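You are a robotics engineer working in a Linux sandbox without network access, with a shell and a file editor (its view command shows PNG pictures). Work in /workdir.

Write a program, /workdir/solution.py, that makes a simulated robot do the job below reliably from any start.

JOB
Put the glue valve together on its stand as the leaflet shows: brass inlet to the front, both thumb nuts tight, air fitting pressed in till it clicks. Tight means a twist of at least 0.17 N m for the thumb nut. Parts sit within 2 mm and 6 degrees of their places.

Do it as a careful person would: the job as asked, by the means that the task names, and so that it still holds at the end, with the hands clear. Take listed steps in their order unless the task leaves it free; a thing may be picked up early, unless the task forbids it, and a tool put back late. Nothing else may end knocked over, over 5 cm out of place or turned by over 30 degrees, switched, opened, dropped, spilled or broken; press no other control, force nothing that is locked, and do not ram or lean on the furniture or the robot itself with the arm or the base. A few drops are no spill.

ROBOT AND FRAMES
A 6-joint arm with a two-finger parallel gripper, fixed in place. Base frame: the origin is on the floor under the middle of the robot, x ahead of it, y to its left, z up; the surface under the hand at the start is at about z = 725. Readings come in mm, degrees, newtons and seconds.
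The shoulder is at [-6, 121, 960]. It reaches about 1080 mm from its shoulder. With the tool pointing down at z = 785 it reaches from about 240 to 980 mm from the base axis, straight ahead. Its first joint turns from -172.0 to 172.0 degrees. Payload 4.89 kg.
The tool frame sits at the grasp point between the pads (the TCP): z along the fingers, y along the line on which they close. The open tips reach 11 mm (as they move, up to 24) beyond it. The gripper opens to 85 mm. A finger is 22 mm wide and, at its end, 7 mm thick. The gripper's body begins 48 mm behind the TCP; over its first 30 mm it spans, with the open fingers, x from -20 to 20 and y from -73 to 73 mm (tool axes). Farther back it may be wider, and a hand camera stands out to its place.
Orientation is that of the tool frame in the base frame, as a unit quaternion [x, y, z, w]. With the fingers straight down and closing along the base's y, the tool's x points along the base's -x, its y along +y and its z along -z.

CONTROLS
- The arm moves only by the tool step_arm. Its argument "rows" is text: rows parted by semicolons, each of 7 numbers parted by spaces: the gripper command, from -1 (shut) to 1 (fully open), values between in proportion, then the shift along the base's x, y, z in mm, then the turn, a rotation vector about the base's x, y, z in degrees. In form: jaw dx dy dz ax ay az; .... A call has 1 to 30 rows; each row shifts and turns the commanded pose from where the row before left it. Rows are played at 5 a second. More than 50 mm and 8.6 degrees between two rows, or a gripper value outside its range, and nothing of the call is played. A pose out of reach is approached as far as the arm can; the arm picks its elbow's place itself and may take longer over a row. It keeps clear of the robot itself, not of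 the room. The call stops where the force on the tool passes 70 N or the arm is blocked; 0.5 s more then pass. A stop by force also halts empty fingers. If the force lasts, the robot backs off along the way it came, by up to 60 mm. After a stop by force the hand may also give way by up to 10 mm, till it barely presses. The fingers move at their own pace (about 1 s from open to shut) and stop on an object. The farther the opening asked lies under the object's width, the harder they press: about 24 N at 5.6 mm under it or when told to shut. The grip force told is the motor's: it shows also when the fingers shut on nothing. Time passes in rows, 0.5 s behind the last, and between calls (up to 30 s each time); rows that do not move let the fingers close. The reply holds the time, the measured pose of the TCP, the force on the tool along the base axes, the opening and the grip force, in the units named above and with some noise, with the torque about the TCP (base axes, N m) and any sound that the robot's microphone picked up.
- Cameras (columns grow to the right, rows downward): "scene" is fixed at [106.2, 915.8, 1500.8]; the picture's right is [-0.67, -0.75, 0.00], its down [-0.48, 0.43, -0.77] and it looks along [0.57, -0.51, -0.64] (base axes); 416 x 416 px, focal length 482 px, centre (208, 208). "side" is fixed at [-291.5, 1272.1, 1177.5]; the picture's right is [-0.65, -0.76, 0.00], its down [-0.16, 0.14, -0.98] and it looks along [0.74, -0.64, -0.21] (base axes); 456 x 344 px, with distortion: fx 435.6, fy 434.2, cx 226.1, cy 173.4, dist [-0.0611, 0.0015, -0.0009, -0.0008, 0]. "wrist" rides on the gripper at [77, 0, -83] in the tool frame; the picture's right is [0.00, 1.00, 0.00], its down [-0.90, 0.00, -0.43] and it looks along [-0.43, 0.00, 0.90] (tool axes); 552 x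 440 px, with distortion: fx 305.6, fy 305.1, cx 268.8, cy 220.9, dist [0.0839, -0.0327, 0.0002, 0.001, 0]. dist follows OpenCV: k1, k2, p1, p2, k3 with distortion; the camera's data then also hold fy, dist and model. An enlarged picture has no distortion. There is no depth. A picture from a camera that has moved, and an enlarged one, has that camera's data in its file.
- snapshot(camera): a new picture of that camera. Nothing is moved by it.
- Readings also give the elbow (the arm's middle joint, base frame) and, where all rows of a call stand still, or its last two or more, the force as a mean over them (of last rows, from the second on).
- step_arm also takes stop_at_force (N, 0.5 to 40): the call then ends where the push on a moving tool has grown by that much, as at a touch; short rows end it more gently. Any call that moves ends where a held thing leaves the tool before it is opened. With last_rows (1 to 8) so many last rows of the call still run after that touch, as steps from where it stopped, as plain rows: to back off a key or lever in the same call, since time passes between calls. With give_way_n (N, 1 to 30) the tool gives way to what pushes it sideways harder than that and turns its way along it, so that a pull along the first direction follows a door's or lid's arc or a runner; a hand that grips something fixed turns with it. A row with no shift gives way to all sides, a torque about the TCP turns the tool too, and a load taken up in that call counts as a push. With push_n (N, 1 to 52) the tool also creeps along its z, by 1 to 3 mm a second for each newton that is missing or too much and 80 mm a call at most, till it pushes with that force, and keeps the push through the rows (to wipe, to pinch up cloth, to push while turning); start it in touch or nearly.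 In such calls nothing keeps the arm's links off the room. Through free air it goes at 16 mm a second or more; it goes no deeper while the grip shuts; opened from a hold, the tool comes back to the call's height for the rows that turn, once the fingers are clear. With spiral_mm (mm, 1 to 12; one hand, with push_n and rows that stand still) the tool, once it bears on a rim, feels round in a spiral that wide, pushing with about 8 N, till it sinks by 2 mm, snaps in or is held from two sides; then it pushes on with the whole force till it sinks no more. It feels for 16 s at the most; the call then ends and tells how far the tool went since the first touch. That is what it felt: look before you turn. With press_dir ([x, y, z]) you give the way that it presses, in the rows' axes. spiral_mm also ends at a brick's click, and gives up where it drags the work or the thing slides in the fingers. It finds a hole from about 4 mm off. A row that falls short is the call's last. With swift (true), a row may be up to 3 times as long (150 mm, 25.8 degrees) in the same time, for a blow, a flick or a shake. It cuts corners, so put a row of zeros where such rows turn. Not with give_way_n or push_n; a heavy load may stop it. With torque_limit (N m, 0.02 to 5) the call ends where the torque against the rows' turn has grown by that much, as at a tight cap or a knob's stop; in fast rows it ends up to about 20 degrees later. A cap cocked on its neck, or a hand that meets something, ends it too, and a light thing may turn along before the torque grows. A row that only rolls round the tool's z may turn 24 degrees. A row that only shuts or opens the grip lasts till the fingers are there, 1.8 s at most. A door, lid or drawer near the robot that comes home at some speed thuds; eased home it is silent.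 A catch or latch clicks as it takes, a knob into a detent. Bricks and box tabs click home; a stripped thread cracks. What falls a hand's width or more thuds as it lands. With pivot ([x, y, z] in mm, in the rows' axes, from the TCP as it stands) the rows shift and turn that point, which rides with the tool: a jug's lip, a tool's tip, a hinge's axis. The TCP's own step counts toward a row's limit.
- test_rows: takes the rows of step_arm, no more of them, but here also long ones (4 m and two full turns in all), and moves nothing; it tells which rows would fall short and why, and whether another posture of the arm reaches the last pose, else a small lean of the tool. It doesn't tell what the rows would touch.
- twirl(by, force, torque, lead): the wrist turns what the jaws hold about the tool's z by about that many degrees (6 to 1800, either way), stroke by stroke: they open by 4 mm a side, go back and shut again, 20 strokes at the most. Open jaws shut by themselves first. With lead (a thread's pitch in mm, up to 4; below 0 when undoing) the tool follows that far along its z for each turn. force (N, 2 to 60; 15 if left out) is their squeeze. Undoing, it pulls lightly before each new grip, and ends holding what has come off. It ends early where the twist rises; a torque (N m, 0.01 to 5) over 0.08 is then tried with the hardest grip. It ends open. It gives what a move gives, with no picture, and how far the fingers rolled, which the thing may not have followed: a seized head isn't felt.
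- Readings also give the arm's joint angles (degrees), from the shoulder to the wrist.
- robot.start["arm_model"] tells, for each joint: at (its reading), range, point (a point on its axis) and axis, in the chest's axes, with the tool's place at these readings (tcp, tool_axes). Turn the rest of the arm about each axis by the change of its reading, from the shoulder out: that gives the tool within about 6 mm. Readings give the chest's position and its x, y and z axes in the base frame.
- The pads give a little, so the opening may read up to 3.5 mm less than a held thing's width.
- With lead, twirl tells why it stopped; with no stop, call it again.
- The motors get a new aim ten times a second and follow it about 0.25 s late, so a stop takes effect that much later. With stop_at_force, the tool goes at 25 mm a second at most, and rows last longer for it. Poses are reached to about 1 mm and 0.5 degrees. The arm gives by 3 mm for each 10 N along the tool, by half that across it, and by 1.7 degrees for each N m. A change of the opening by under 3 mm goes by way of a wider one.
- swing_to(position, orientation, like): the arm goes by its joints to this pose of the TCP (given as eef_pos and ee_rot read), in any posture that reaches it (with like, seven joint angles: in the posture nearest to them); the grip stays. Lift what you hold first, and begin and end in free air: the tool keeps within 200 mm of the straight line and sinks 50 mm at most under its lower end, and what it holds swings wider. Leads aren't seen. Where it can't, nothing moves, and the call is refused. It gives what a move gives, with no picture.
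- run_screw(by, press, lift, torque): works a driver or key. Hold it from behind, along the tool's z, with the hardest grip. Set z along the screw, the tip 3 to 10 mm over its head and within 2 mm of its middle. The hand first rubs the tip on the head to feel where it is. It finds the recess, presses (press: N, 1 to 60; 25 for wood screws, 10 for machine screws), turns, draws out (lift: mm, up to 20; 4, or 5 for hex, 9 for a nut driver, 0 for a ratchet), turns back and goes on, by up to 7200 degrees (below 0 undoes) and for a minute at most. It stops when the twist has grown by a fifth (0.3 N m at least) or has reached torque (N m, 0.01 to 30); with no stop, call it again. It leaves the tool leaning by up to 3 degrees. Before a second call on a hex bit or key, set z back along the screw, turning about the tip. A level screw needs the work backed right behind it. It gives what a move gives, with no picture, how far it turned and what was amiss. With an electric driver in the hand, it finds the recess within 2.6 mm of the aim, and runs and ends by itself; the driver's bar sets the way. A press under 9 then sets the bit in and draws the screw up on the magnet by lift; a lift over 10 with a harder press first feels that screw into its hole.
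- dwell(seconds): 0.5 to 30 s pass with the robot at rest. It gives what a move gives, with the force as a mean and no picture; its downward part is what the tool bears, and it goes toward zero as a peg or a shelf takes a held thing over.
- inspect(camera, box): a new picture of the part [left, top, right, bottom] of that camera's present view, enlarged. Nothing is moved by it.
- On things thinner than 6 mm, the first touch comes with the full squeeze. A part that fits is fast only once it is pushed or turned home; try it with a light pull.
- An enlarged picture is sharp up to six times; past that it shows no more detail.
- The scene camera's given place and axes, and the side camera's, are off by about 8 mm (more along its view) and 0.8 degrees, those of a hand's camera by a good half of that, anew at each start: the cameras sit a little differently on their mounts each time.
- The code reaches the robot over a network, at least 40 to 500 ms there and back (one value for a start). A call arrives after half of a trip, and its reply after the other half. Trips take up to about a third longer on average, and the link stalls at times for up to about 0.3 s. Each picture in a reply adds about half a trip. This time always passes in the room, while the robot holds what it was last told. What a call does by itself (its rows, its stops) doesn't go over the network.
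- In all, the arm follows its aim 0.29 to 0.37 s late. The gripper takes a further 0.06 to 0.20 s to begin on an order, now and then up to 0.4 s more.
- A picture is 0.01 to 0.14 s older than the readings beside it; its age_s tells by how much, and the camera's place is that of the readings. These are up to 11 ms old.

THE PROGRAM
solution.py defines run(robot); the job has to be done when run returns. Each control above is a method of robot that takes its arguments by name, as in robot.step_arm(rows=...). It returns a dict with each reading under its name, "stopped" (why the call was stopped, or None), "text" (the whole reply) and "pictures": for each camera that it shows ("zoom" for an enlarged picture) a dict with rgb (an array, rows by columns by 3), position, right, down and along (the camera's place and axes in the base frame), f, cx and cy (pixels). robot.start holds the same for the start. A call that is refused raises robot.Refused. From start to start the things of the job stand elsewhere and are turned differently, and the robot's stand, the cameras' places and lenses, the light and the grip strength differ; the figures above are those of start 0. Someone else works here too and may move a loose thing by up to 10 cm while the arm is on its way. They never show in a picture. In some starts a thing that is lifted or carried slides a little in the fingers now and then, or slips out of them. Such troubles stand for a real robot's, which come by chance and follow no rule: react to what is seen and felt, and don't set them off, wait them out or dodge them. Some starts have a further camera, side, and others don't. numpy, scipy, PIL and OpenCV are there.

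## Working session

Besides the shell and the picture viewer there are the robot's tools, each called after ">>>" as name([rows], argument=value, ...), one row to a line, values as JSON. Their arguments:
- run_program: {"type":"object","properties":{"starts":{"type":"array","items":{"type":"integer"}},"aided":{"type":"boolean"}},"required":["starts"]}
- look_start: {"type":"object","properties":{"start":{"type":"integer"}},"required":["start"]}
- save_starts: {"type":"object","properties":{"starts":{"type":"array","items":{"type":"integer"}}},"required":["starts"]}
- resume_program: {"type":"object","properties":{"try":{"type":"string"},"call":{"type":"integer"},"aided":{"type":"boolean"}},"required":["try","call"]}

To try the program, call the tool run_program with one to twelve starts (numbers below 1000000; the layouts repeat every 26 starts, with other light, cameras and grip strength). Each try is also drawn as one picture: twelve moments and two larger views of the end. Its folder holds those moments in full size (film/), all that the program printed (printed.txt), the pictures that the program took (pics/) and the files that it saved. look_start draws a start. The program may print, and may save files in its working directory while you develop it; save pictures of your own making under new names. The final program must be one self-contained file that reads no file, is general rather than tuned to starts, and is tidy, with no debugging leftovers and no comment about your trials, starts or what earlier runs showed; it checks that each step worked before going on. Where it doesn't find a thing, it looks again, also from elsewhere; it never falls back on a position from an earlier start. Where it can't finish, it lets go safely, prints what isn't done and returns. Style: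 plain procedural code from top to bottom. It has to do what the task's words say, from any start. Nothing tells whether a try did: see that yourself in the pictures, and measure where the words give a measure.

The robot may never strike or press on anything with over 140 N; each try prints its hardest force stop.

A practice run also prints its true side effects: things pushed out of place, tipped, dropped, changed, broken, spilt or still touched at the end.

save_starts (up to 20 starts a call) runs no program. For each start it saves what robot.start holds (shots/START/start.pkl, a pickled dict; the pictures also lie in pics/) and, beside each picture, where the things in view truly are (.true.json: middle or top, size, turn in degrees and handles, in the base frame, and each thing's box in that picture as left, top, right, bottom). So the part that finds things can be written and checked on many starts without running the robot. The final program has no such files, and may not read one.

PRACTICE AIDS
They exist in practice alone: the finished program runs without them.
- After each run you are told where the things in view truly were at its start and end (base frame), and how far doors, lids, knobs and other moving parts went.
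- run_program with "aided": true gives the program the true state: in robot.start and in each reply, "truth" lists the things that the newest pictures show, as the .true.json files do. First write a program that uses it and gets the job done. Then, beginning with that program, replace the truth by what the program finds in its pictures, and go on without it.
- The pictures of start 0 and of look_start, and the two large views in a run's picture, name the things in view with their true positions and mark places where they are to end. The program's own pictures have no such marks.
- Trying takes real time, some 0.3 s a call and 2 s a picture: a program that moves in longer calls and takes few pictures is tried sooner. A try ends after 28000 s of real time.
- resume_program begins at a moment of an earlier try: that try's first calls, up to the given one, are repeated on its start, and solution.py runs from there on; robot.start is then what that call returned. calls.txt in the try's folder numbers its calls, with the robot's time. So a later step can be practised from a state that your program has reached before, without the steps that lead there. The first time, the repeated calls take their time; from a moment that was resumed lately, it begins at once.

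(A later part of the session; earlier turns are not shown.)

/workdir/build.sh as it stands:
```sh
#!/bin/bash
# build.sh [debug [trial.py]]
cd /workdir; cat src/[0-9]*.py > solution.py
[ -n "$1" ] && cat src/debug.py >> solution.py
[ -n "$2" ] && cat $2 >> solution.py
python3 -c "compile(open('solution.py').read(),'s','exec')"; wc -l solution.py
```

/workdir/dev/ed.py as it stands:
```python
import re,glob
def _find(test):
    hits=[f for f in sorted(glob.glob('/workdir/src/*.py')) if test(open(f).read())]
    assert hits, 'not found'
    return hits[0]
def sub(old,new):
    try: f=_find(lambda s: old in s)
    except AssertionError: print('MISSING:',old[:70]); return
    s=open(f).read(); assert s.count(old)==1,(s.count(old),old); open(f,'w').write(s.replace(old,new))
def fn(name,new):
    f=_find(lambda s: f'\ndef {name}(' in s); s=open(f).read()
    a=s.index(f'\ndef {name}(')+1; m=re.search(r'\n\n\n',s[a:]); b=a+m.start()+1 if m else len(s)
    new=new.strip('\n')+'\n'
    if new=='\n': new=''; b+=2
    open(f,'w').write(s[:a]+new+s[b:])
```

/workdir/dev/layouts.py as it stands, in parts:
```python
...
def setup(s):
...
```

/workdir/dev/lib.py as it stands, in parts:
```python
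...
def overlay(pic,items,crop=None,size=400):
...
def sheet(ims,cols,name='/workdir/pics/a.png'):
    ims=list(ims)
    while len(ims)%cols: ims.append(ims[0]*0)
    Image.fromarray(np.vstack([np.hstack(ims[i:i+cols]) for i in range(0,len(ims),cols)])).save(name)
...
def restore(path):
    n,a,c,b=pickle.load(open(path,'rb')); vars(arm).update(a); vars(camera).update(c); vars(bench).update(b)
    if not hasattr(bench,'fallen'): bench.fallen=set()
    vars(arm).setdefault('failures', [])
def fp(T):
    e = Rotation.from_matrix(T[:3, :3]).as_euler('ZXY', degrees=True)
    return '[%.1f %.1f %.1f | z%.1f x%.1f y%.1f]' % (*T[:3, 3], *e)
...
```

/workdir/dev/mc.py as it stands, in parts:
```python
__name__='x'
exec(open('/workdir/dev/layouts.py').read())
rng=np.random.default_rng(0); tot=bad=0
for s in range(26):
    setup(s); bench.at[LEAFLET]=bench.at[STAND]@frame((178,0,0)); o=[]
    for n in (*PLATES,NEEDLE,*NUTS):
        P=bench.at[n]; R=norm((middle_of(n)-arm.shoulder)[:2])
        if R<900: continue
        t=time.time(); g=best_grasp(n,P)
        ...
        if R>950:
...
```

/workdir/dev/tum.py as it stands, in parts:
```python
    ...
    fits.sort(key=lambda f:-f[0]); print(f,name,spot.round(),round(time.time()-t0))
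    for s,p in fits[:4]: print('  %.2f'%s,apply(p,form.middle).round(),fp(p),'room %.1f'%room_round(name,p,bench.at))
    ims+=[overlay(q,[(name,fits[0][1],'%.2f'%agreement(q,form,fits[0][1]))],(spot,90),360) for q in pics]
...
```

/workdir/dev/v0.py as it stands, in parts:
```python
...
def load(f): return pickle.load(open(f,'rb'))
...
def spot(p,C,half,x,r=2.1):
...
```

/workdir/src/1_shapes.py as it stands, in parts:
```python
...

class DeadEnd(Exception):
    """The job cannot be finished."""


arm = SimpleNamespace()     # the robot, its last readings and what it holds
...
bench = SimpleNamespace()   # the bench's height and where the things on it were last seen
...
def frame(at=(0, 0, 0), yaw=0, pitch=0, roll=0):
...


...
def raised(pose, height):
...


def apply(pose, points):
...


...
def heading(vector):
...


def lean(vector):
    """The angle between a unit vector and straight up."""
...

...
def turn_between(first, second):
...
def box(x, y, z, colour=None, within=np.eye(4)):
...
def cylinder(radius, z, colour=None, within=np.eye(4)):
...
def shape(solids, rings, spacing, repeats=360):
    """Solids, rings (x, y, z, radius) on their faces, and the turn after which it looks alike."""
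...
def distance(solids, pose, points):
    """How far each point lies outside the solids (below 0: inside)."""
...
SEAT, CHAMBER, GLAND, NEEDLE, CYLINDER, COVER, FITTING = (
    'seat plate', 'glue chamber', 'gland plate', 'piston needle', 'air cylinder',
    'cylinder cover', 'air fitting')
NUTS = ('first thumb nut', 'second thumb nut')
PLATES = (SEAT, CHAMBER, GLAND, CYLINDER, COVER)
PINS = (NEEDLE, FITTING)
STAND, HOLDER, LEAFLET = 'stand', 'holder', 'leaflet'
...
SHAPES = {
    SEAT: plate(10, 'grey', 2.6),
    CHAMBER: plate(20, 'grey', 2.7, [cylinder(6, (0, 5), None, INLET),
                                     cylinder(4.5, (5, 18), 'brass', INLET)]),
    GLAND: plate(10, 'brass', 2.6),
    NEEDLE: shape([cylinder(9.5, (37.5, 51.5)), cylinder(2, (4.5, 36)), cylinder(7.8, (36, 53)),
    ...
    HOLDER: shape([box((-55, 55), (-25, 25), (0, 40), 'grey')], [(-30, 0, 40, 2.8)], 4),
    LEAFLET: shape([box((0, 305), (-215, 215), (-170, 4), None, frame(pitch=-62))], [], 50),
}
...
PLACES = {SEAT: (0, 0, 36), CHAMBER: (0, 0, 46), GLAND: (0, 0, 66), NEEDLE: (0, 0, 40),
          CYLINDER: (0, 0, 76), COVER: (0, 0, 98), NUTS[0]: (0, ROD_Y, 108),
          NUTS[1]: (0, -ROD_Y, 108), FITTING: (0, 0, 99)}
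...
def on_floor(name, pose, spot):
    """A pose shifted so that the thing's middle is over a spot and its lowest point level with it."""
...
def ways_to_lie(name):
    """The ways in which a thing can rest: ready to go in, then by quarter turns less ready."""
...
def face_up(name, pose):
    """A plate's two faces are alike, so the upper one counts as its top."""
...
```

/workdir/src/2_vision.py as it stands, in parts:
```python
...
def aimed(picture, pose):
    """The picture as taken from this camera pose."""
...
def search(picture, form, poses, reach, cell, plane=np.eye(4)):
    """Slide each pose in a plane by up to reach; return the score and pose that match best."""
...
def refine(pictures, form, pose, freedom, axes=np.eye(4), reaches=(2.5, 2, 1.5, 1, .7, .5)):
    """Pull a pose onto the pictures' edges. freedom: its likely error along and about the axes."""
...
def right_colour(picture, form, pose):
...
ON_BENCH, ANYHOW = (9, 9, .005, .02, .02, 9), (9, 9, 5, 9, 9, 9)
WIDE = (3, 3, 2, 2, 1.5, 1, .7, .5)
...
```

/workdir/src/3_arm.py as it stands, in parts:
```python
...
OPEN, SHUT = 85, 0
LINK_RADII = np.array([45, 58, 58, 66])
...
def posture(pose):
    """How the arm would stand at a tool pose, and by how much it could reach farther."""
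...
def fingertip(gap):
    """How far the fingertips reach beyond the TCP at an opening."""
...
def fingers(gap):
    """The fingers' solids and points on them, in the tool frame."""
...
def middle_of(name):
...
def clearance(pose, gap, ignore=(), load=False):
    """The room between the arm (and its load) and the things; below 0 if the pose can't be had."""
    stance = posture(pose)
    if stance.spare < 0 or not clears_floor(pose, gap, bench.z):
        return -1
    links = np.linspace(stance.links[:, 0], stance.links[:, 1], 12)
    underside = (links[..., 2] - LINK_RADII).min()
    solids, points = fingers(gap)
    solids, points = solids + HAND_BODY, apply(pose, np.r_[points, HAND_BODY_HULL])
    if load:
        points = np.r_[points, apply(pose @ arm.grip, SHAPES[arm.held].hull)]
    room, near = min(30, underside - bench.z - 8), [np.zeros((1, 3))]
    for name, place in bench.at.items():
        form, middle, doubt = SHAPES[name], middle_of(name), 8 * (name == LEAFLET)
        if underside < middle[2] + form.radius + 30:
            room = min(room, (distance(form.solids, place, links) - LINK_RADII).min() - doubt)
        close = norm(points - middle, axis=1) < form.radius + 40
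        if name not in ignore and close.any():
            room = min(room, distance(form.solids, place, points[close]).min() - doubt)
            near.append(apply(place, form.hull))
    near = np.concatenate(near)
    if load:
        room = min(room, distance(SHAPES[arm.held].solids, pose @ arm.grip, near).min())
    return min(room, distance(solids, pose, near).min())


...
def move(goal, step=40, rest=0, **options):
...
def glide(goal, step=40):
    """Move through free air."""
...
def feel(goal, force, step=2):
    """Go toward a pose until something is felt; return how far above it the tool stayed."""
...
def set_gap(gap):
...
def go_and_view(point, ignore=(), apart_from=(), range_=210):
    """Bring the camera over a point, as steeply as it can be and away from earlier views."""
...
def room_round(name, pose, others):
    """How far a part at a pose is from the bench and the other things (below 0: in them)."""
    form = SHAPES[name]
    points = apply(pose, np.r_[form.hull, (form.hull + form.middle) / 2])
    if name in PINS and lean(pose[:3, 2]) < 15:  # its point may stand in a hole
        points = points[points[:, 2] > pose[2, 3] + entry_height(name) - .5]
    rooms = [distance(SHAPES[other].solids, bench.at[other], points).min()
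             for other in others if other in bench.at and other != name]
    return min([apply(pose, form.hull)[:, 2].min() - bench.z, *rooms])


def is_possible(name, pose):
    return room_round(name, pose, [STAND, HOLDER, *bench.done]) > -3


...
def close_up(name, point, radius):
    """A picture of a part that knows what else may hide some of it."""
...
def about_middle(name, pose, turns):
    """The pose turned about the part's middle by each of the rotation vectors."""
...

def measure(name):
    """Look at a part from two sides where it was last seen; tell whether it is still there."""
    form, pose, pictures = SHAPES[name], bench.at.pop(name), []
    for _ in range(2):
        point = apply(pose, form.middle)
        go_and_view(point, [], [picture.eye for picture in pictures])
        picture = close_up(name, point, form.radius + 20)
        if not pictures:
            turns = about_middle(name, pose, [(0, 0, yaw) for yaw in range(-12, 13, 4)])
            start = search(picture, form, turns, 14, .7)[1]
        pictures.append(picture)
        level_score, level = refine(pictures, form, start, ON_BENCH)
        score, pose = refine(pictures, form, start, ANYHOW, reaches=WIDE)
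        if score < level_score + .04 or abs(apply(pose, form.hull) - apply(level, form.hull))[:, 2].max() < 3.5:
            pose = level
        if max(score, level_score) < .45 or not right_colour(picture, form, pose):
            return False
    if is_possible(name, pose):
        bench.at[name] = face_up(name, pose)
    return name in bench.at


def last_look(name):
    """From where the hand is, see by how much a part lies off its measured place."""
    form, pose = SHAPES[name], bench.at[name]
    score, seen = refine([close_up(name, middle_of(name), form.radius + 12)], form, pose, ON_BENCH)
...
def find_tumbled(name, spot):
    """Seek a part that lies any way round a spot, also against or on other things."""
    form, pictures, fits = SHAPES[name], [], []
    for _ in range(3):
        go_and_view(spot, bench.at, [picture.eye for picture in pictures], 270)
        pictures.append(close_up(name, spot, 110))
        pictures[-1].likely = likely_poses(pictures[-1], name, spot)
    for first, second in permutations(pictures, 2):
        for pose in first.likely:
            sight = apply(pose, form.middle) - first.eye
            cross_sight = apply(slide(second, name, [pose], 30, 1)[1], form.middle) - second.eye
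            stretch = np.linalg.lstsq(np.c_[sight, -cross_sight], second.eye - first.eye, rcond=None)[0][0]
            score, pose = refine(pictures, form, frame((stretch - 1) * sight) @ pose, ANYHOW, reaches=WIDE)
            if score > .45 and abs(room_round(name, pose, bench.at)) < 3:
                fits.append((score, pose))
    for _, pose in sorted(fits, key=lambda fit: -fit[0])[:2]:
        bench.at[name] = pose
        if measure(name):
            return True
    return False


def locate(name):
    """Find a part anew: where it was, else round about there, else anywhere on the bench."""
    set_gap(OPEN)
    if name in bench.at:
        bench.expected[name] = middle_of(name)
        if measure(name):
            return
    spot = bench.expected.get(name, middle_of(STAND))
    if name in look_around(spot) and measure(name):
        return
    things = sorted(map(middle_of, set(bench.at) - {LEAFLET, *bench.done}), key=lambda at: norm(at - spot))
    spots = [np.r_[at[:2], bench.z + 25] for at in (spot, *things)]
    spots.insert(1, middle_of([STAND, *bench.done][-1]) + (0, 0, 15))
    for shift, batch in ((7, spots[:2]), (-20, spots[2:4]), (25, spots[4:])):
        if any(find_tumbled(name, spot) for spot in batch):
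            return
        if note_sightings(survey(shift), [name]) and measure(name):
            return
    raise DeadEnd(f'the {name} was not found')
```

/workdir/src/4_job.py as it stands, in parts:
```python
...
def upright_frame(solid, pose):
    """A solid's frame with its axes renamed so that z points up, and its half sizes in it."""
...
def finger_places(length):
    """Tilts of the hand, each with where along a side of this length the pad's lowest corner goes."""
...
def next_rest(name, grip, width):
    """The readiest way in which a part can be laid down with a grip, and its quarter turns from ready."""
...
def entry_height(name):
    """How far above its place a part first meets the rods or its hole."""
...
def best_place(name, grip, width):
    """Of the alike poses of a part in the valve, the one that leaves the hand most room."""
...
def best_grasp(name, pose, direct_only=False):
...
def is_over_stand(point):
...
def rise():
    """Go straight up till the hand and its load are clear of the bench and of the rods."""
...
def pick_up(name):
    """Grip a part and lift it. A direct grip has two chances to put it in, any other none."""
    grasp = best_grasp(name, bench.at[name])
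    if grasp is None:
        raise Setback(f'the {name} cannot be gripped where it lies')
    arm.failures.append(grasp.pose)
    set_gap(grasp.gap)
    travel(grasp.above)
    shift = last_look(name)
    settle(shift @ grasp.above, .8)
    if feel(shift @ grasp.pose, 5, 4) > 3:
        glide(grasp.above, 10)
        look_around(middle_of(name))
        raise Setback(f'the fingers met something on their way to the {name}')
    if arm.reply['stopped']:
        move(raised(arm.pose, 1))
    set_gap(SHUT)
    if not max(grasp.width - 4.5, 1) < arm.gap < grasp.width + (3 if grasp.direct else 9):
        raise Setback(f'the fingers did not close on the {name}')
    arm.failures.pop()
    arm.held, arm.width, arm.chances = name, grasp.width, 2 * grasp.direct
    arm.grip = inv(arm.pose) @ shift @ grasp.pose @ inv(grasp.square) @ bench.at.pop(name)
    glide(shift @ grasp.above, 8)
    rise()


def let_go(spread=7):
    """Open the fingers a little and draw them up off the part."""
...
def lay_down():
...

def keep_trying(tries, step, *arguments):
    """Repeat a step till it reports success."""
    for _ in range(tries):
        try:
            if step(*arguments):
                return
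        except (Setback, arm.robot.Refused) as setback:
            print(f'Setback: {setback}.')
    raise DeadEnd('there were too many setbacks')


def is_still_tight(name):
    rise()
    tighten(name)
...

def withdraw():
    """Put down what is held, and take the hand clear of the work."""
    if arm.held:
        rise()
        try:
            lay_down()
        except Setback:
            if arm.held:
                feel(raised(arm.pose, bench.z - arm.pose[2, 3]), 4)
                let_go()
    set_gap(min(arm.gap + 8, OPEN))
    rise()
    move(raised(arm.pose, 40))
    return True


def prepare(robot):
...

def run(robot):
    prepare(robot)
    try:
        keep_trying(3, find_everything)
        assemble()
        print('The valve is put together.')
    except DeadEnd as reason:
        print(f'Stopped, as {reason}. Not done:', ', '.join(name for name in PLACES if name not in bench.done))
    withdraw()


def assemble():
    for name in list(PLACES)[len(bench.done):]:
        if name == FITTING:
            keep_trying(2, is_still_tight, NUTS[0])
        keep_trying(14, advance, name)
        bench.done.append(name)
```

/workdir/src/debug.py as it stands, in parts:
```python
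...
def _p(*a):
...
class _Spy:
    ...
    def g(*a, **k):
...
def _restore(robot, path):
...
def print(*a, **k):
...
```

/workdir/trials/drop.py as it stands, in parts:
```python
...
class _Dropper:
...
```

View /workdir/pics/a.png

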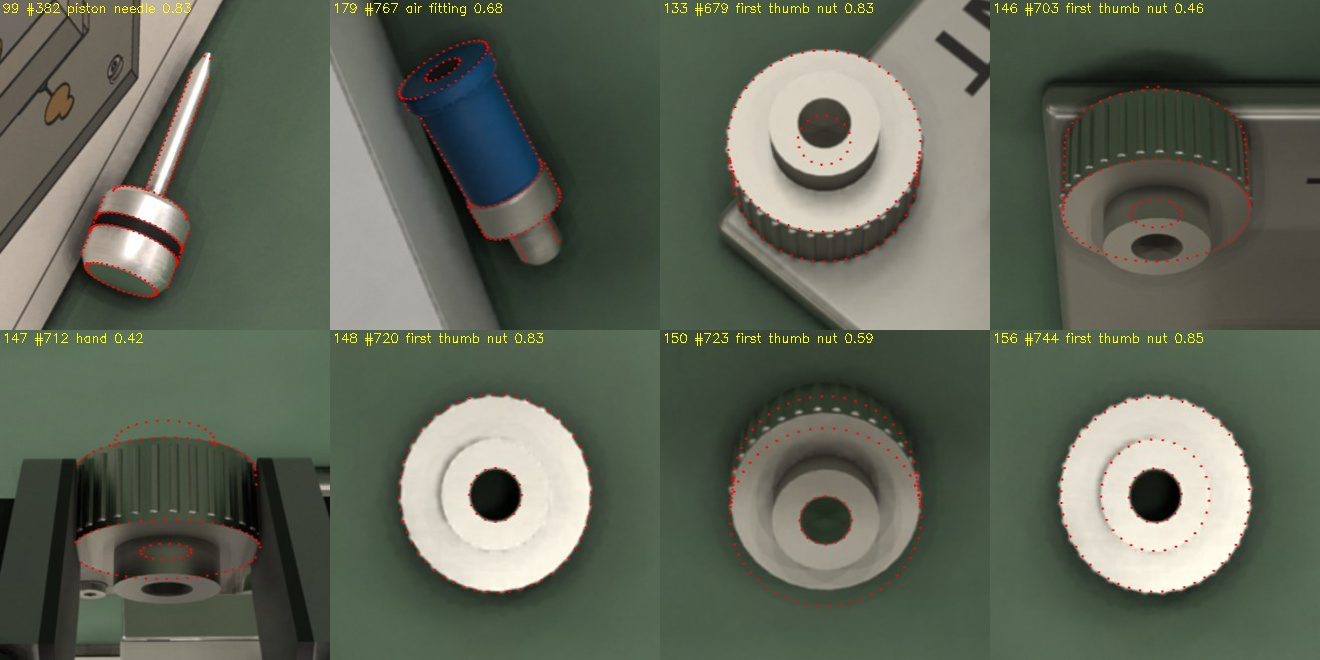

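```bash
cd /workdir && cat > /tmp/e1.py <<'EOF'
exec(open('/workdir/dev/ed.py').read())
sub("box((0, 305), (-215, 215), (-170, 4), None, frame(pitch=-62))","box((0, 313), (-223, 223), (-178, 3), None, frame(pitch=-63.7))")
sub("form, middle, doubt = SHAPES[name], middle_of(name), 8 * (name == LEAFLET)","form, middle = SHAPES[name], middle_of(name)")
sub(" - LINK_RADII).min() - doubt)"," - LINK_RADII).min())")
sub("points[close]).min() - doubt)","points[close]).min())")
fn('room_round','')
fn('is_possible','''
def is_possible(name, pose, others):
    """Tell whether a part at a pose stays out of the bench and of some other things."""
    form = SHAPES[name]
    points = apply(pose, np.r_[form.hull, (form.hull + form.middle) / 2])
    rooms = [points[:, 2].min() - bench.z]
    if name in PINS and lean(pose[:3, 2]) < 15:  # its point may stand in a hole
        points = points[points[:, 2] > pose[2, 3] + entry_height(name)]
    rooms += [distance(SHAPES[other].solids, bench.at[other], points).min()
              for other in others if other in bench.at and other != name]
    return min(rooms) > -3
''')
sub("def is_possible(name, pose, others):\n    \"\"\"Tell whether a part at a pose stays out of the bench and of some other things.\"\"\"","def is_possible(name, pose):\n    \"\"\"Tell whether a part at a pose stays out of the bench and of the things that stay put.\"\"\"")
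sub("for other in others if other in bench.at and other != name]","for other in (STAND, HOLDER, *bench.done) if other in bench.at and other != name]")
sub("abs(room_round(name, pose, bench.at)) < 3","is_possible(name, pose)")
fn('grasps','''
def handles(name, pose):
    """The solids by which a part can be held, each with the fingers' headings and a cost."""
    form = SHAPES[name]
    if name in PLATES:
        return [(form.solids[0], range(0, 360, 90), 0)]
    standing = abs(pose[2, 2]) >= .7
    across = range(0, 360, 15 if standing else 180)
    found = [(form.solids[1 if name == FITTING and pose[2, 2] >= .7 else 0], across, 0)]
    if name == NEEDLE:
        found.append((form.solids[1], across, 15))
    if not standing:
        found.append((cylinder(form.solids[0].half[0], (0, 2 * form.middle[2])), (90, 270), 20))
    return found


def grasps(name, pose):
    """All ways to grip a part, the plainest first. With a direct one it can go straight in."""
    found = []
    for solid, yaws, awkwardness in handles(name, pose):
        level, half = upright_frame(solid, pose)
        standing = solid.round and abs(pose[2, 2]) >= .7
        lowest = apply(inv(level) @ pose, SHAPES[name].hull)[:, 2].min() + 1.5
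        for yaw in yaws:
            length, width = 2 * half[[1, 0] if yaw % 180 == 90 else [0, 1]]
            rolling = solid.round and not standing and yaw % 180 == 0
            slews = (0,) if standing else (0, -15, 15, -30, 30) if rolling else (0, -11, 11, -22, 22)
            for slew, (tilt, shift), less in product(slews, finger_places(length), (0, 2.5)):
                roll, skew = (slew, 0) if rolling else (0, slew)
                slant = 11 * np.sin(np.radians(tilt))
                height = max(lowest + abs(slant), half[2] - (17 if solid.round and not standing else 13)) + less
                base = level @ frame(yaw=yaw, roll=roll)
                tips = base @ frame((shift + slant, 0, height))
                hand = frame(pitch=180 - tilt) @ frame((0, 0, -fingertip(width)))
                tool = tips @ frame(yaw=skew) @ hand
                way_in = -pose[:3, 2] @ tool[:3, :3]
                if name == NEEDLE and not standing:
                    direct = abs(lean(way_in) - 45) < 1 and way_in[0] > 0 and not awkwardness
                else:
                    direct = lean(way_in) < 1 and width < 40 and abs(shift) < (1 if standing else 25) and not skew
                cost = abs(tilt) / 4 + abs(roll) / 2 + 2 * abs(skew) + abs(shift) / 2 + 3 * less + awkwardness
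                cost += sum(40 for failed in arm.failures
                            if norm((failed - tool)[:, 3]) < 15 and norm(turn_between(failed, tool)) < 20)
                found.append(SimpleNamespace(pose=tool, above=frame(45 * base[:3, 2]) @ tool, width=width,
                                             square=tips @ hand, direct=direct, cost=cost + 50 * (not direct)))
    return sorted(found, key=lambda grasp: grasp.cost)
''')
sub("""    glide(shift @ grasp.above, 8)
    rise()""","""    if not is_over_stand((arm.pose @ arm.grip)[:3, 3]):
        glide(shift @ grasp.above, 8)
    rise()""")
fn('measure','''
def measure(name):
    """Look at a part from two sides where it was last seen; tell whether it is still there."""
    form, pose, pictures = SHAPES[name], bench.at.pop(name), []
    for _ in range(2):
        point = apply(pose, form.middle)
        go_and_view(point, [], [picture.eye for picture in pictures])
        picture = close_up(name, point, form.radius + 20)
        if not pictures:
            turns = about_middle(name, pose, [(0, 0, yaw) for yaw in range(-12, 13, 4)])
            starts = [search(picture, form, turns, 14, .7)[1]]
            if name in NUTS and name in bench.fallen:  # it looks much the same upside down
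                starts += [starts[0] @ frame((0, 0, height), roll=180) for height in (16, 21)]
        pictures.append(picture)
        level_score, level = refine(pictures, form, starts[0], ON_BENCH)
        score, pose = max((refine(pictures, form, start, ANYHOW, reaches=WIDE) for start in starts),
                          key=lambda fit: fit[0])
        if score < level_score + .04 or abs(apply(pose, form.hull) - apply(level, form.hull))[:, 2].max() < 3.5:
            pose = level
        if max(score, level_score) < .45 or not right_colour(picture, form, pose):
            return False
    if is_possible(name, pose):
        bench.at[name] = face_up(name, pose)
    return name in bench.at
''')
sub("""    things = sorted(map(middle_of, set(bench.at) - {LEAFLET, *bench.done}), key=lambda at: norm(at - spot))
    spots = [np.r_[at[:2], bench.z + 25] for at in (spot, *things)]
    spots.insert(1, middle_of([STAND, *bench.done][-1]) + (0, 0, 15))
    for shift, batch in ((7, spots[:2]), (-20, spots[2:4]), (25, spots[4:])):
""","""    spots = [np.r_[spot[:2], bench.z + 20], *apply(bench.at[STAND], [(0, 0, z) for z in (20, 115, 70)]),
             *(middle_of(other) + (0, 0, 15) for other in set(bench.at) - {STAND, LEAFLET, *bench.done})]
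    spots.sort(key=lambda at: round(norm((at - spot)[:2])))
    for shift, batch in ((7, spots[:4]), (-20, spots[4:7]), (25, spots[7:])):
""")
EOF
python3 /tmp/e1.py; cat > dev/mc2.py <<'EOF'
# parts resting against things
__name__='x'; exec(open('/workdir/dev/layouts.py').read())
rng=np.random.default_rng(int(sys.argv[1])); arm.fingers={}
def room(name,pose):
    f=SHAPES[name]; P=apply(pose,np.r_[f.hull,(f.hull+f.middle)/2])
    return min((min(distance(SHAPES[o].solids,p,P).min(), distance(f.solids,pose,apply(p,SHAPES[o].hull)).min()),o) for o,p in bench.at.items())
from collections import Counter
tot=Counter(); bad=Counter(); t0=time.time(); fails=[]
while time.time()-t0<float(sys.argv[2]):
    s=int(rng.integers(26)); setup(s); name=list(PLACES)[rng.integers(9)]
    if len(bench.at)<12: continue
    for n in PLACES:
        if n==name: break
        bench.at[n]=bench.at[STAND]@frame(PLACES[n]); bench.done.append(n)
    src=middle_of(name); bench.at.pop(name); st=bench.at[STAND][:3,3]
    ways=ways_to_lie(name); tip=frame(pitch=90) if name in PINS else ways[0] if name in PLATES and rng.random()<.7 else ways[rng.integers(len(ways))]
    at=st+(src-st)*rng.random()**2+rng.normal(0,25,3); at[2]=725
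    onplate=distance(SHAPES[STAND].solids[:1],bench.at[STAND],at+(0,0,2))<0; at[2]+=5.4*onplate
    pose=on_floor(name,frame(yaw=rng.uniform(0,360))@tip,at)
    if room(name,pose)[0]<0: continue
    d=frame(yaw=rng.uniform(0,360))[:3,0] if name in PLATES or abs(pose[2,2])>.5 else np.cross(pose[:3,2],(0,0,1))
    for k in range(10 if name in PLATES or abs(pose[2,2])>.5 or onplate else 200):
        if room(name,frame(d)@pose)[0]<0: break
        pose=frame(d)@pose
    r,o=room(name,pose)
    if r>8: continue
    bench.at[name]=pose; key=(name if name in PINS else 'nut' if name in NUTS else 'plate', 'foot' if onplate else o if o in (STAND,HOLDER,LEAFLET) else 'part'); tot[key]+=1
    if best_grasp(name,pose) is None:
        bad[key]+=1; fails.append((s,name,dict(bench.at),list(bench.done))); print(key,s,(apply(pose,SHAPES[name].middle)-st).round(),pose[:3,2].round(1),round(heading(pose[:,1])))
print({k:(bad[k],tot[k]) for k in sorted(tot)}); pickle.dump(fails,open(f'/tmp/fails{sys.argv[1]}.pkl','wb'))
EOF
export OMP_NUM_THREADS=1; python3 dev/mc2.py 1 300 > /tmp/m1 & python3 dev/mc2.py 2 300 > /tmp/m2; wait; cat /tmp/m1; tail -1 /tmp/m2
```

```text
{}
{}
```

```bash
cd /workdir && cat > /tmp/t1.py <<'EOF'
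__name__='x'; exec(open('/workdir/dev/layouts.py').read())
for s in (0,1,2,3): setup(s); print(list(bench.at))
EOF
python3 /tmp/t1.py; grep -n "LEAFLET" dev/mc.py; grep -h "^   leaflet\|^   stand" runs/02[378]*/log.txt | cut -c1-50
```

```text
['seat plate', 'glue chamber', 'gland plate', 'air cylinder', 'cylinder cover', 'piston needle', 'first thumb nut', 'second thumb nut', 'air fitting', 'holder', 'stand']
['seat plate', 'glue chamber', 'gland plate', 'air cylinder', 'cylinder cover', 'piston needle', 'first thumb nut', 'second thumb nut', 'air fitting', 'holder', 'stand']
['seat plate', 'glue chamber', 'gland plate', 'air cylinder', 'cylinder cover', 'piston needle', 'first thumb nut', 'second thumb nut', 'air fitting', 'holder', 'stand']
['seat plate', 'glue chamber', 'gland plate', 'air cylinder', 'cylinder cover', 'piston needle', 'first thumb nut', 'second thumb nut', 'air fitting', 'holder', 'stand']
5:    setup(s); bench.at[LEAFLET]=bench.at[STAND]@frame((178,0,0)); o=[]
14:            if room_on_bench(apply(Q,SHAPES[n].hull)).min()>15 and distance(SHAPES[LEAFLET].solids,bench.at[LEAFLET],apply(Q,SHAPES[n].hull)).min()>10:
   stand [819.8 340.0 725.0 | z-0.1 x0.0 y0.0] [82
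   leaflet [988.6 320.9 725.0 | z2.0 x0.0 y0.0] [1
   stand [720.1 390.0 724.8 | z-0.2 x0.1 y0.0] [72
   leaflet [894.3 402.0 724.8 | z-1.0 x0.0 y0.0] [
   stand [820.1 240.1 725.0 | z-0.2 x0.1 y-0.0] [8
   leaflet [977.0 196.8 725.0 | z-3.0 x0.0 y0.0] [
   stand [769.9 439.8 725.7 | z0.0 x-0.1 y0.0] [77
   leaflet [867.4 543.3 725.7 | z10.0 x0.0 y0.0] [
   stand [719.9 440.1 725.3 | z-0.1 x0.0 y0.1] [72
   leaflet [899.9 485.1 725.3 | z-0.0 x0.0 y0.0] [
   stand [720.0 339.9 725.0 | z-0.2 x0.1 y0.0] [72
   leaflet [825.8 366.1 725.0 | z6.0 x0.0 y0.0] [9
   stand [770.1 390.0 725.2 | z-0.2 x0.1 y-0.0] [7
   leaflet [938.3 377.9 725.2 | z1.0 x0.0 y0.0] [1
   stand [769.9 340.0 725.1 | z-0.3 x0.1 y0.0] [77
   leaflet [947.7 298.1 725.1 | z1.0 x0.0 y0.0] [1
   stand [669.9 340.0 725.1 | z-0.3 x0.0 y0.1] [67
   leaflet [846.8 332.0 725.1 | z-1.0 x0.0 y0.0] [
   stand [719.9 289.9 725.4 | z0.3 x-0.2 y0.0] [72
   leaflet [879.6 356.7 725.4 | z-3.0 x0.0 y0.0] [
   stand [719.9 390.1 725.2 | z-0.0 x0.0 y0.0] [72
   leaflet [894.1 402.0 725.2 | z-1.0 x0.0 y0.0] [
   stand [670.1 290.0 724.5 | z-0.3 x0.1 y0.0] [67
   leaflet [820.1 325.0 724.5 | z-0.0 x0.0 y0.0] [
   stand [669.9 289.9 724.8 | z0.2 x-0.0 y0.0] [67
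   leaflet [828.5 336.6 724.8 | z-3.0 x0.0 y0.0] [
   stand [669.9 339.9 725.3 | z0.3 x-0.1 y0.1] [67
   leaflet [849.9 314.9 725.3 | z-0.0 x0.0 y0.0] [
   stand [719.8 240.2 725.3 | z-0.2 x0.1 y0.0] [72
   leaflet [879.7 283.6 725.3 | z3.0 x0.0 y0.0] [1
   stand [720.1 339.9 725.0 | z-0.1 x-0.0 y0.0] [7
   leaflet [867.1 474.9 725.0 | z-0.0 x0.0 y0.0] [
```

```bash
cd /workdir && cat > dev/leaf.py <<'EOF'
exec(open('/workdir/dev/lib.py').read())
ims=[]
for r in sys.argv[1:]:
    restore(min(glob.glob(f'/workdir/runs/{r}/state*.pkl'),key=lambda f:int(f.split('state')[1][:-4]))); s=int(r.split('start')[1])%26
    d=pickle.load(open(f'/workdir/shots/{s}/start.pkl','rb'))['pictures']['scene']
    P=np.eye(4); P[:3]=np.c_[d['right'],d['down'],d['along'],d['position']]
    pic=aimed(SimpleNamespace(rgb=np.array(d['rgb'],np.float32),f=d['f'],centre=np.array([d['cx'],d['cy']]),blinds=[]),P)
    SHAPES[LEAFLET]=shape(SHAPES[LEAFLET].solids,[],8)
    ims.append(overlay(pic,[(LEAFLET,bench.at[LEAFLET],r)],None,416))
sheet(ims,3)
EOF
python3 dev/leaf.py 023_start4 023_start8 028_start21; sed -i 's/    if len(bench.at)<12: continue/    bench.at[LEAFLET]=bench.at[STAND]@frame((rng.uniform(150,180),0,0))\n    if len(bench.at)<12: continue/' dev/mc2.py; export OMP_NUM_THREADS=1; python3 dev/mc2.py 1 300 > /tmp/m1 & python3 dev/mc2.py 2 300 > /tmp/m2; wait; cat /tmp/m1; tail -1 /tmp/m2
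```

```text
('nut', 'foot') 17 [-11.  31.  13.] [ 0. -0. -1.] 31
('air fitting', 'foot') 4 [-10. -22.  13.] [-1.   0.3  0. ] -108
('air fitting', 'stand') 18 [ 30. -73.   8.] [-0.7 -0.7  0. ] -44
('nut', 'foot') 7 [-23.  20.  13.] [ 0.  0. -1.] 140
('air fitting', 'foot') 11 [-11.  -6.  13.] [ 0.4 -0.9  0. ] 21
('air fitting', 'foot') 21 [ -2. -18.  13.] [-1.   0.1  0. ] -94
('air fitting', 'foot') 5 [-11.   5.  13.] [-0.5 -0.8  0. ] -33
('air fitting', 'foot') 2 [ -8. -27.  13.] [-0.2 -1.   0. ] -10
{('air fitting', 'foot'): (5, 8), ('air fitting', 'holder'): (0, 1), ('air fitting', 'leaflet'): (0, 1), ('air fitting', 'stand'): (1, 1), ('nut', 'foot'): (2, 6), ('piston needle', 'foot'): (0, 2), ('piston needle', 'holder'): (0, 1), ('piston needle', 'stand'): (0, 2), ('plate', 'foot'): (0, 2), ('plate', 'holder'): (0, 3), ('plate', 'part'): (0, 1)}
{('air fitting', 'foot'): (2, 4), ('air fitting', 'holder'): (0, 2), ('air fitting', 'stand'): (0, 2), ('nut', 'foot'): (6, 6), ('nut', 'stand'): (0, 3), ('piston needle', 'foot'): (0, 3), ('piston needle', 'leaflet'): (0, 2), ('piston needle', 'part'): (0, 1), ('piston needle', 'stand'): (0, 1), ('plate', 'foot'): (0, 3), ('plate', 'holder'): (0, 1), ('plate', 'stand'): (0, 4)}
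```

View /workdir/pics/a.png

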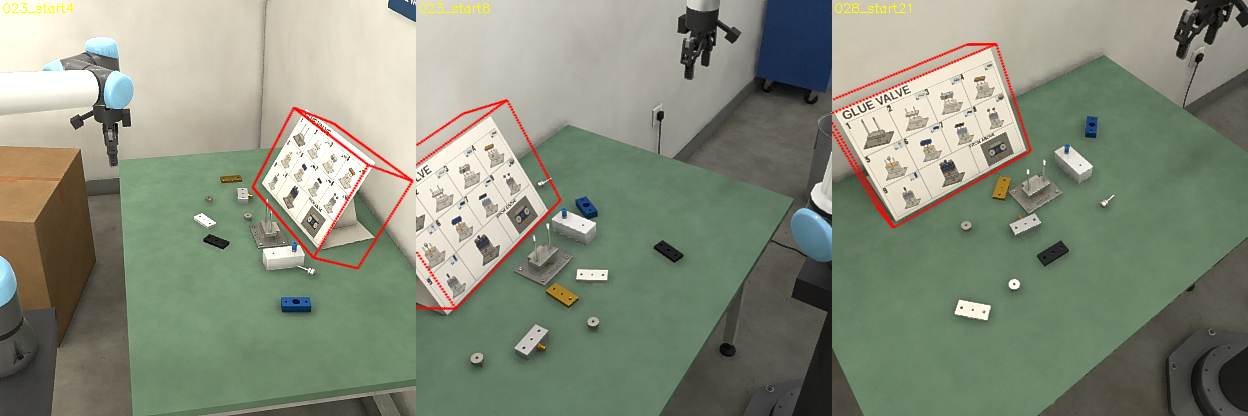

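```bash
cd /workdir && cat > /tmp/e1.py <<'EOF'
exec(open('/workdir/dev/ed.py').read())
sub("finger_places(length), (0, 2.5)):","finger_places(length), (0, 2.5, 5)):")
sub("SimpleNamespace(pose=tool, above=frame(45 * base[:3, 2]) @ tool, width=width,","SimpleNamespace(pose=tool, up=base[:3, 2], width=width,")
fn('best_grasp','''
def approach(name, pose, grasp, gap):
    """The pose from which the hand can come and to which it can take the part, if there is one."""
    for direction in (grasp.up, -grasp.pose[:3, 2]):
        shifts = [frame(length * direction) for length in (45, 33, 22, 11)]
        if all(clearance(shift @ grasp.pose, gap, [name]) > .6 and is_possible(name, shift @ pose)
               for shift in shifts):
            return shifts[0] @ grasp.pose
    return None


def best_grasp(name, pose, direct_only=False):
    """The grasp that is plainest, has most room and brings the part nearest to being ready."""
    hull, best = apply(pose, SHAPES[name].hull), (np.inf, None)
    for grasp in grasps(name, pose):
        if grasp.cost >= best[0] or direct_only and not grasp.direct:
            continue
        stance, grip = posture(grasp.pose), inv(grasp.square) @ pose
        room_shut = clearance(grasp.pose, grasp.width, [name])
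        if room_shut < .6:
            continue
        detour = 60 * next_rest(name, grip, grasp.width)[0]
        for spread in (16, 7):
            gap = min(grasp.width + spread, OPEN)
            cost = (grasp.cost + detour * (not grasp.direct) + (16 - spread) / 2
                    + abs(stance.roll) / 40 + max(0, 15 - stance.spare))
            if cost >= best[0] or distance(fingers(gap)[0], grasp.pose, hull).min() < 1.5:
                continue
            room = min(clearance(grasp.pose, gap, [name]), room_shut)
            cost += 3 * max(0, 9 - room)
            above = approach(name, pose, grasp, gap) if room > .6 and cost < best[0] else None
            if above is None:
                continue
            if grasp.direct and best_place(name, grip, grasp.width) is None:
                grasp.direct, grasp.cost, cost = False, grasp.cost + 50, cost + 50 + detour
            if cost < best[0] and (grasp.direct or not direct_only):
                grasp.gap, grasp.above, best = gap, above, (cost, grasp)
    return best[1]
''')
sub("""    if feel(shift @ grasp.pose, 5, 4) > 3:""","""    if feel(shift @ grasp.pose, 5, 4) > 3:""")
EOF
python3 /tmp/e1.py; cat > /tmp/t1.py <<'EOF'
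__name__='x'; exec(open('/workdir/dev/layouts.py').read())
last=lambda r: max(glob.glob(f'/workdir/runs/{r}/state*.pkl'),key=lambda f:int(f.split('state')[1][:-4]))
def show(name):
    t=time.time(); g=best_grasp(name,bench.at[name]); print(name,(middle_of(name)-bench.at[STAND][:3,3]).round(), bench.at[name][:3,2].round(1), g and (fp(g.pose),float(g.width),bool(g.direct),(g.above-g.pose)[:3,3].round()), round(time.time()-t))
for r,n in (('028_start16',NEEDLE),('028_start20',FITTING)):
    restore(last(r)); arm.fingers={}; show(n)
for s,name,at,done in pickle.load(open('/tmp/fails1.pkl','rb'))[:4]+pickle.load(open('/tmp/fails2.pkl','rb')):
    setup(s); bench.at=at; bench.done=done; show(name)
EOF
python3 /tmp/t1.py; for r in 16 18 20 21; do echo $r $(grep "left the fingers" runs/028_start$r/log.txt | tail -1); done
```

```text
piston needle [152.  64.  10.] [-0.1  1.   0. ] ('[806.6 354.3 749.5 | z-5.9 x0.3 y145.1]', 53.0, False, array([ 0., -0., 45.])) 5
air fitting [  -4. -105.    8.] [-1.  -0.1  0. ] ('[714.9 140.9 752.3 | z98.3 x0.0 y-180.0]', 36.1, False, array([ 0.,  0., 45.])) 7
second thumb nut [-11.  31.  13.] [ 0. -0. -1.] None 8
air fitting [-10. -22.  13.] [-1.   0.3  0. ] None 8
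air fitting [ 30. -73.   8.] [-0.7 -0.7  0. ] ('[686.1 261.7 757.0 | z45.6 x-15.0 y145.0]', 13.4, False, array([-25., -12.,  36.])) 6
second thumb nut [-23.  20.  13.] [ 0.  0. -1.] None 9
second thumb nut [ -7. -26.  13.] [0. 0. 1.] None 10
first thumb nut [-24.  20.  13.] [0. 0. 1.] None 10
second thumb nut [-8. 28. 13.] [-0.  0. -1.] None 8
air fitting [-6. -7. 13.] [0.5 0.9 0. ] None 8
second thumb nut [-1.  9. 13.] [ 0.  0. -1.] None 9
first thumb nut [-18.  -5.  13.] [-0.  0. -1.] None 8
air fitting [-8. 13. 13.] [-0.9  0.5  0. ] None 9
first thumb nut [-9. 10. 13.] [0. 0. 1.] None 8
16 !! put_needle: the piston needle left the fingers #290
18 !! put_plate: the seat plate left the fingers #97
20 !! put_fitting: the air fitting left the fingers #682
21 !! put_fitting: the air fitting left the fingers #857
```

```bash
cd /workdir && cat > /tmp/e1.py <<'EOF'
exec(open('/workdir/dev/ed.py').read())
fn('assemble','')
fn('keep_trying','''
def keep_trying(tries, step, *arguments):
    """Repeat a step till it reports success; tell whether it did."""
    for _ in range(tries):
        try:
            if step(*arguments):
                return True
        except (Setback, arm.robot.Refused) as setback:
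            print(f'Setback: {setback}.')
            if isinstance(setback, DeadEnd):
                break
    return False
''')
sub('''class DeadEnd(Exception):
    """The job cannot be finished."""''','''class DeadEnd(Setback):
    """A step did not work, and there is no use in trying it again."""''')
fn('withdraw','''
def assemble():
    for name in list(PLACES)[len(bench.done):]:
        if name == FITTING and not keep_trying(2, is_still_tight, NUTS[0]):
            bench.done.remove(NUTS[0])
        if not keep_trying(14, advance, name):
            return
        bench.done.append(name)


def put_down():
    if arm.held:
        rise()
        lay_down()
    return True


def withdraw():
    """Take the hand clear of the work. What it still holds is set down right below."""
    if arm.held:
        feel(raised(arm.pose, bench.z - arm.pose[2, 3]), 4)
        let_go()
    set_gap(min(arm.gap + 8, OPEN))
    rise()
    move(raised(arm.pose, 40))
    return True
''')
fn('run','''
def run(robot):
    prepare(robot)
    if keep_trying(3, find_everything):
        assemble()
        keep_trying(3, put_down)
        keep_trying(2, withdraw)
    left = [name for name in PLACES if name not in bench.done]
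    print(f'Not done: {", ".join(left)}.' if left else 'The valve is put together.')
''')
s=open('/workdir/src/4_job.py').read().rstrip('\n')+'\n'; open('/workdir/src/4_job.py','w').write(s)
EOF
python3 /tmp/e1.py; tail -30 src/4_job.py; cat > trials/resume.py <<'EOF'
def _trial(robot):
    import glob
    def key(f):
        try: r = _pk.load(open(f, 'rb'))[1]['reply']
        except Exception: return 1e9
        return norm(np.array(r['eef_pos']) - robot.start['eef_pos']) + abs(r['t'] - robot.start['t']) / 10
    f = min(glob.glob('/workdir/runs/02[7-9]*/state*.pkl') + glob.glob('/workdir/runs/0[3-9]*/state*.pkl'), key=key)
    _p('resumed from', f, key(f)); _restore(robot, f)
    if '_Dropper' in globals():
        arm.robot = _Dropper(robot, _n[0]); arm.robot.plan.pop(list(PLACES)[len(bench.done)], 0)
    assemble(); keep_trying(3, put_down); keep_trying(2, withdraw); print('done', len(bench.done))
EOF
cat trials/drop.py trials/resume.py > trials/resume_drop.py; ./build.sh debug trials/resume_drop.py
```

```text
    if arm.held:
        feel(raised(arm.pose, bench.z - arm.pose[2, 3]), 4)
        let_go()
    set_gap(min(arm.gap + 8, OPEN))
    rise()
    move(raised(arm.pose, 40))
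    return True


def prepare(robot):
    start = robot.start
    arm.robot, arm.held, arm.asked_gap = robot, None, OPEN
    arm.fingers, arm.heard, arm.failures = {}, '', []
    take_readings(start)
    measure_arm(start)
    lens = camera.lens = start['pictures']['wrist']
    axes = Rotation.from_matrix(np.c_[lens['right'], lens['down'], lens['along']])
    camera.mount = inv(arm.pose) @ nudge(np.r_[lens['position'], axes.as_rotvec(degrees=True)])
    bench.z, bench.at, bench.expected, bench.done, bench.fallen = 725, {}, {}, [], set()
    move(raised(arm.pose, max(bench.z + 330 - arm.pose[2, 3], 0)))


def run(robot):
    prepare(robot)
    if keep_trying(3, find_everything):
        assemble()
        keep_trying(3, put_down)
        keep_trying(2, withdraw)
    left = [name for name in PLACES if name not in bench.done]
    print(f'Not done: {", ".join(left)}.' if left else 'The valve is put together.')
1628 solution.py
```

>>> resume_program(try="runs/028_start20", call=682, aided=true)

```text
start 20: the program ran to its end; ended at 2182 s after 224 calls; force stops 0; side effects: none; picture: runs/029_start20/film.png
truly, at the start (base frame, mm): seat plate middle [526.0, 450.0, 730.0], turned 49.0 degrees; glue chamber middle [716.0, 613.0, 735.0], turned -74.0 degrees; gland plate middle [723.0, 361.0, 730.0], turned 72.0 degrees; air cylinder middle [717.0, 7.0, 736.0], turned -33.0 degrees; cylinder cover middle [595.0, 244.0, 730.0], turned -84.0 degrees; piston needle middle [513.0, 252.0, 734.0], turned -123.0 degrees; thumb nut middle [699.0, 514.0, 733.0], turned -64.0 degrees; thumb nut middle [678.0, 432.0, 733.0], turned 1.0 degrees; air fitting middle [760.0, 100.0, 774.0], turned 0.0 degrees
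truly, at the end (base frame, mm): seat plate middle [720.0, 241.0, 766.0], turned 90.0 degrees; glue chamber middle [711.0, 239.0, 781.0], turned -89.0 degrees; gland plate middle [720.0, 240.0, 796.0], turned -90.0 degrees; air cylinder middle [720.0, 240.0, 812.0], turned 90.0 degrees; cylinder cover middle [720.0, 240.0, 828.0], turned -90.0 degrees; piston needle middle [720.0, 240.0, 791.0], turned 11.0 degrees; thumb nut middle [720.0, 266.0, 841.0], turned 83.0 degrees; thumb nut middle [720.0, 214.0, 841.0], turned -50.0 degrees; air fitting middle [716.0, 135.0, 732.0], turned 94.0 degrees; leaflet middle [975.0, 289.0, 858.0], turned -87.0 degrees
Setback: the air fitting has moved.
Setback: the air fitting has moved.
done 8
```

>>> resume_program(try="runs/028_start18", call=97, aided=true)

```text
start 18: the program ran to its end; ended at 1688 s after 695 calls; force stops 0; side effects: none; picture: runs/030_start18/film.png
truly, at the start (base frame, mm): seat plate middle [796.0, 389.0, 730.0], turned 80.0 degrees; glue chamber middle [466.0, 431.0, 735.0], turned -99.0 degrees; gland plate middle [747.0, 553.0, 730.0], turned -47.0 degrees; air cylinder middle [757.0, 285.0, 736.0], turned -71.0 degrees; cylinder cover middle [429.0, 159.0, 730.0], turned -132.0 degrees; piston needle middle [552.0, 337.0, 734.0], turned -20.0 degrees; thumb nut middle [671.0, 614.0, 733.0], turned 7.0 degrees; thumb nut middle [591.0, 487.0, 733.0], turned -25.0 degrees; air fitting middle [710.0, 200.0, 774.0], turned 0.0 degrees
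truly, at the end (base frame, mm): seat plate middle [670.0, 339.0, 766.0], turned 89.0 degrees; glue chamber middle [662.0, 340.0, 781.0], turned 90.0 degrees; gland plate middle [670.0, 340.0, 796.0], turned 90.0 degrees; air cylinder middle [670.0, 340.0, 812.0], turned -90.0 degrees; cylinder cover middle [670.0, 340.0, 828.0], turned -90.0 degrees; piston needle middle [670.0, 340.0, 791.0], turned -179.0 degrees; thumb nut middle [670.0, 366.0, 841.0], turned 96.0 degrees; thumb nut middle [670.0, 314.0, 841.0], turned -121.0 degrees; air fitting middle [670.0, 340.0, 842.0], turned 152.0 degrees; leaflet middle [945.0, 309.0, 858.0], turned -90.0 degrees
Setback: the glue chamber left the fingers.
Setback: the gland plate left the fingers.
Setback: the air cylinder left the fingers.
Setback: the cylinder cover left the fingers.
Setback: the first thumb nut left the fingers.
Setback: the second thumb nut left the fingers.
Setback: the air fitting left the fingers.
done 9
```

>>> resume_program(try="runs/028_start16", call=290, aided=true)

```text
start 16: the program ran to its end; ended at 960 s after 191 calls; force stops 0; side effects: none; picture: runs/031_start16/film.png
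truly, at the start (base frame, mm): seat plate middle [526.0, 325.0, 730.0], turned -27.0 degrees; glue chamber middle [660.0, 419.0, 735.0], turned -115.0 degrees; gland plate middle [717.0, 593.0, 730.0], turned 123.0 degrees; air cylinder middle [572.0, 142.0, 736.0], turned -114.0 degrees; cylinder cover middle [651.0, 1.0, 730.0], turned -114.0 degrees; piston needle middle [729.0, 51.0, 734.0], turned -63.0 degrees; thumb nut middle [577.0, 622.0, 733.0], turned 7.0 degrees; thumb nut middle [576.0, 460.0, 733.0], turned 47.0 degrees; air fitting middle [710.0, 150.0, 774.0], turned 0.0 degrees
truly, at the end (base frame, mm): seat plate middle [669.0, 289.0, 766.0], turned 90.0 degrees; glue chamber middle [661.0, 290.0, 781.0], turned 90.0 degrees; gland plate middle [670.0, 291.0, 796.0], turned 90.0 degrees; air cylinder middle [572.0, 142.0, 736.0], turned -114.0 degrees; cylinder cover middle [651.0, 1.0, 730.0], turned -114.0 degrees; piston needle middle [826.0, 277.0, 734.0], turned -172.0 degrees; thumb nut middle [577.0, 622.0, 733.0], turned 7.0 degrees; thumb nut middle [576.0, 460.0, 733.0], turned 47.0 degrees; air fitting middle [710.0, 150.0, 774.0], turned 0.0 degrees; leaflet middle [930.0, 329.0, 858.0], turned -92.0 degrees
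Setback: the fingers did not close on the piston needle.
Setback: the fingers did not close on the piston needle.
Setback: the piston needle cannot be gripped where it lies.
Setback: the piston needle cannot be gripped where it lies.
done 3
```

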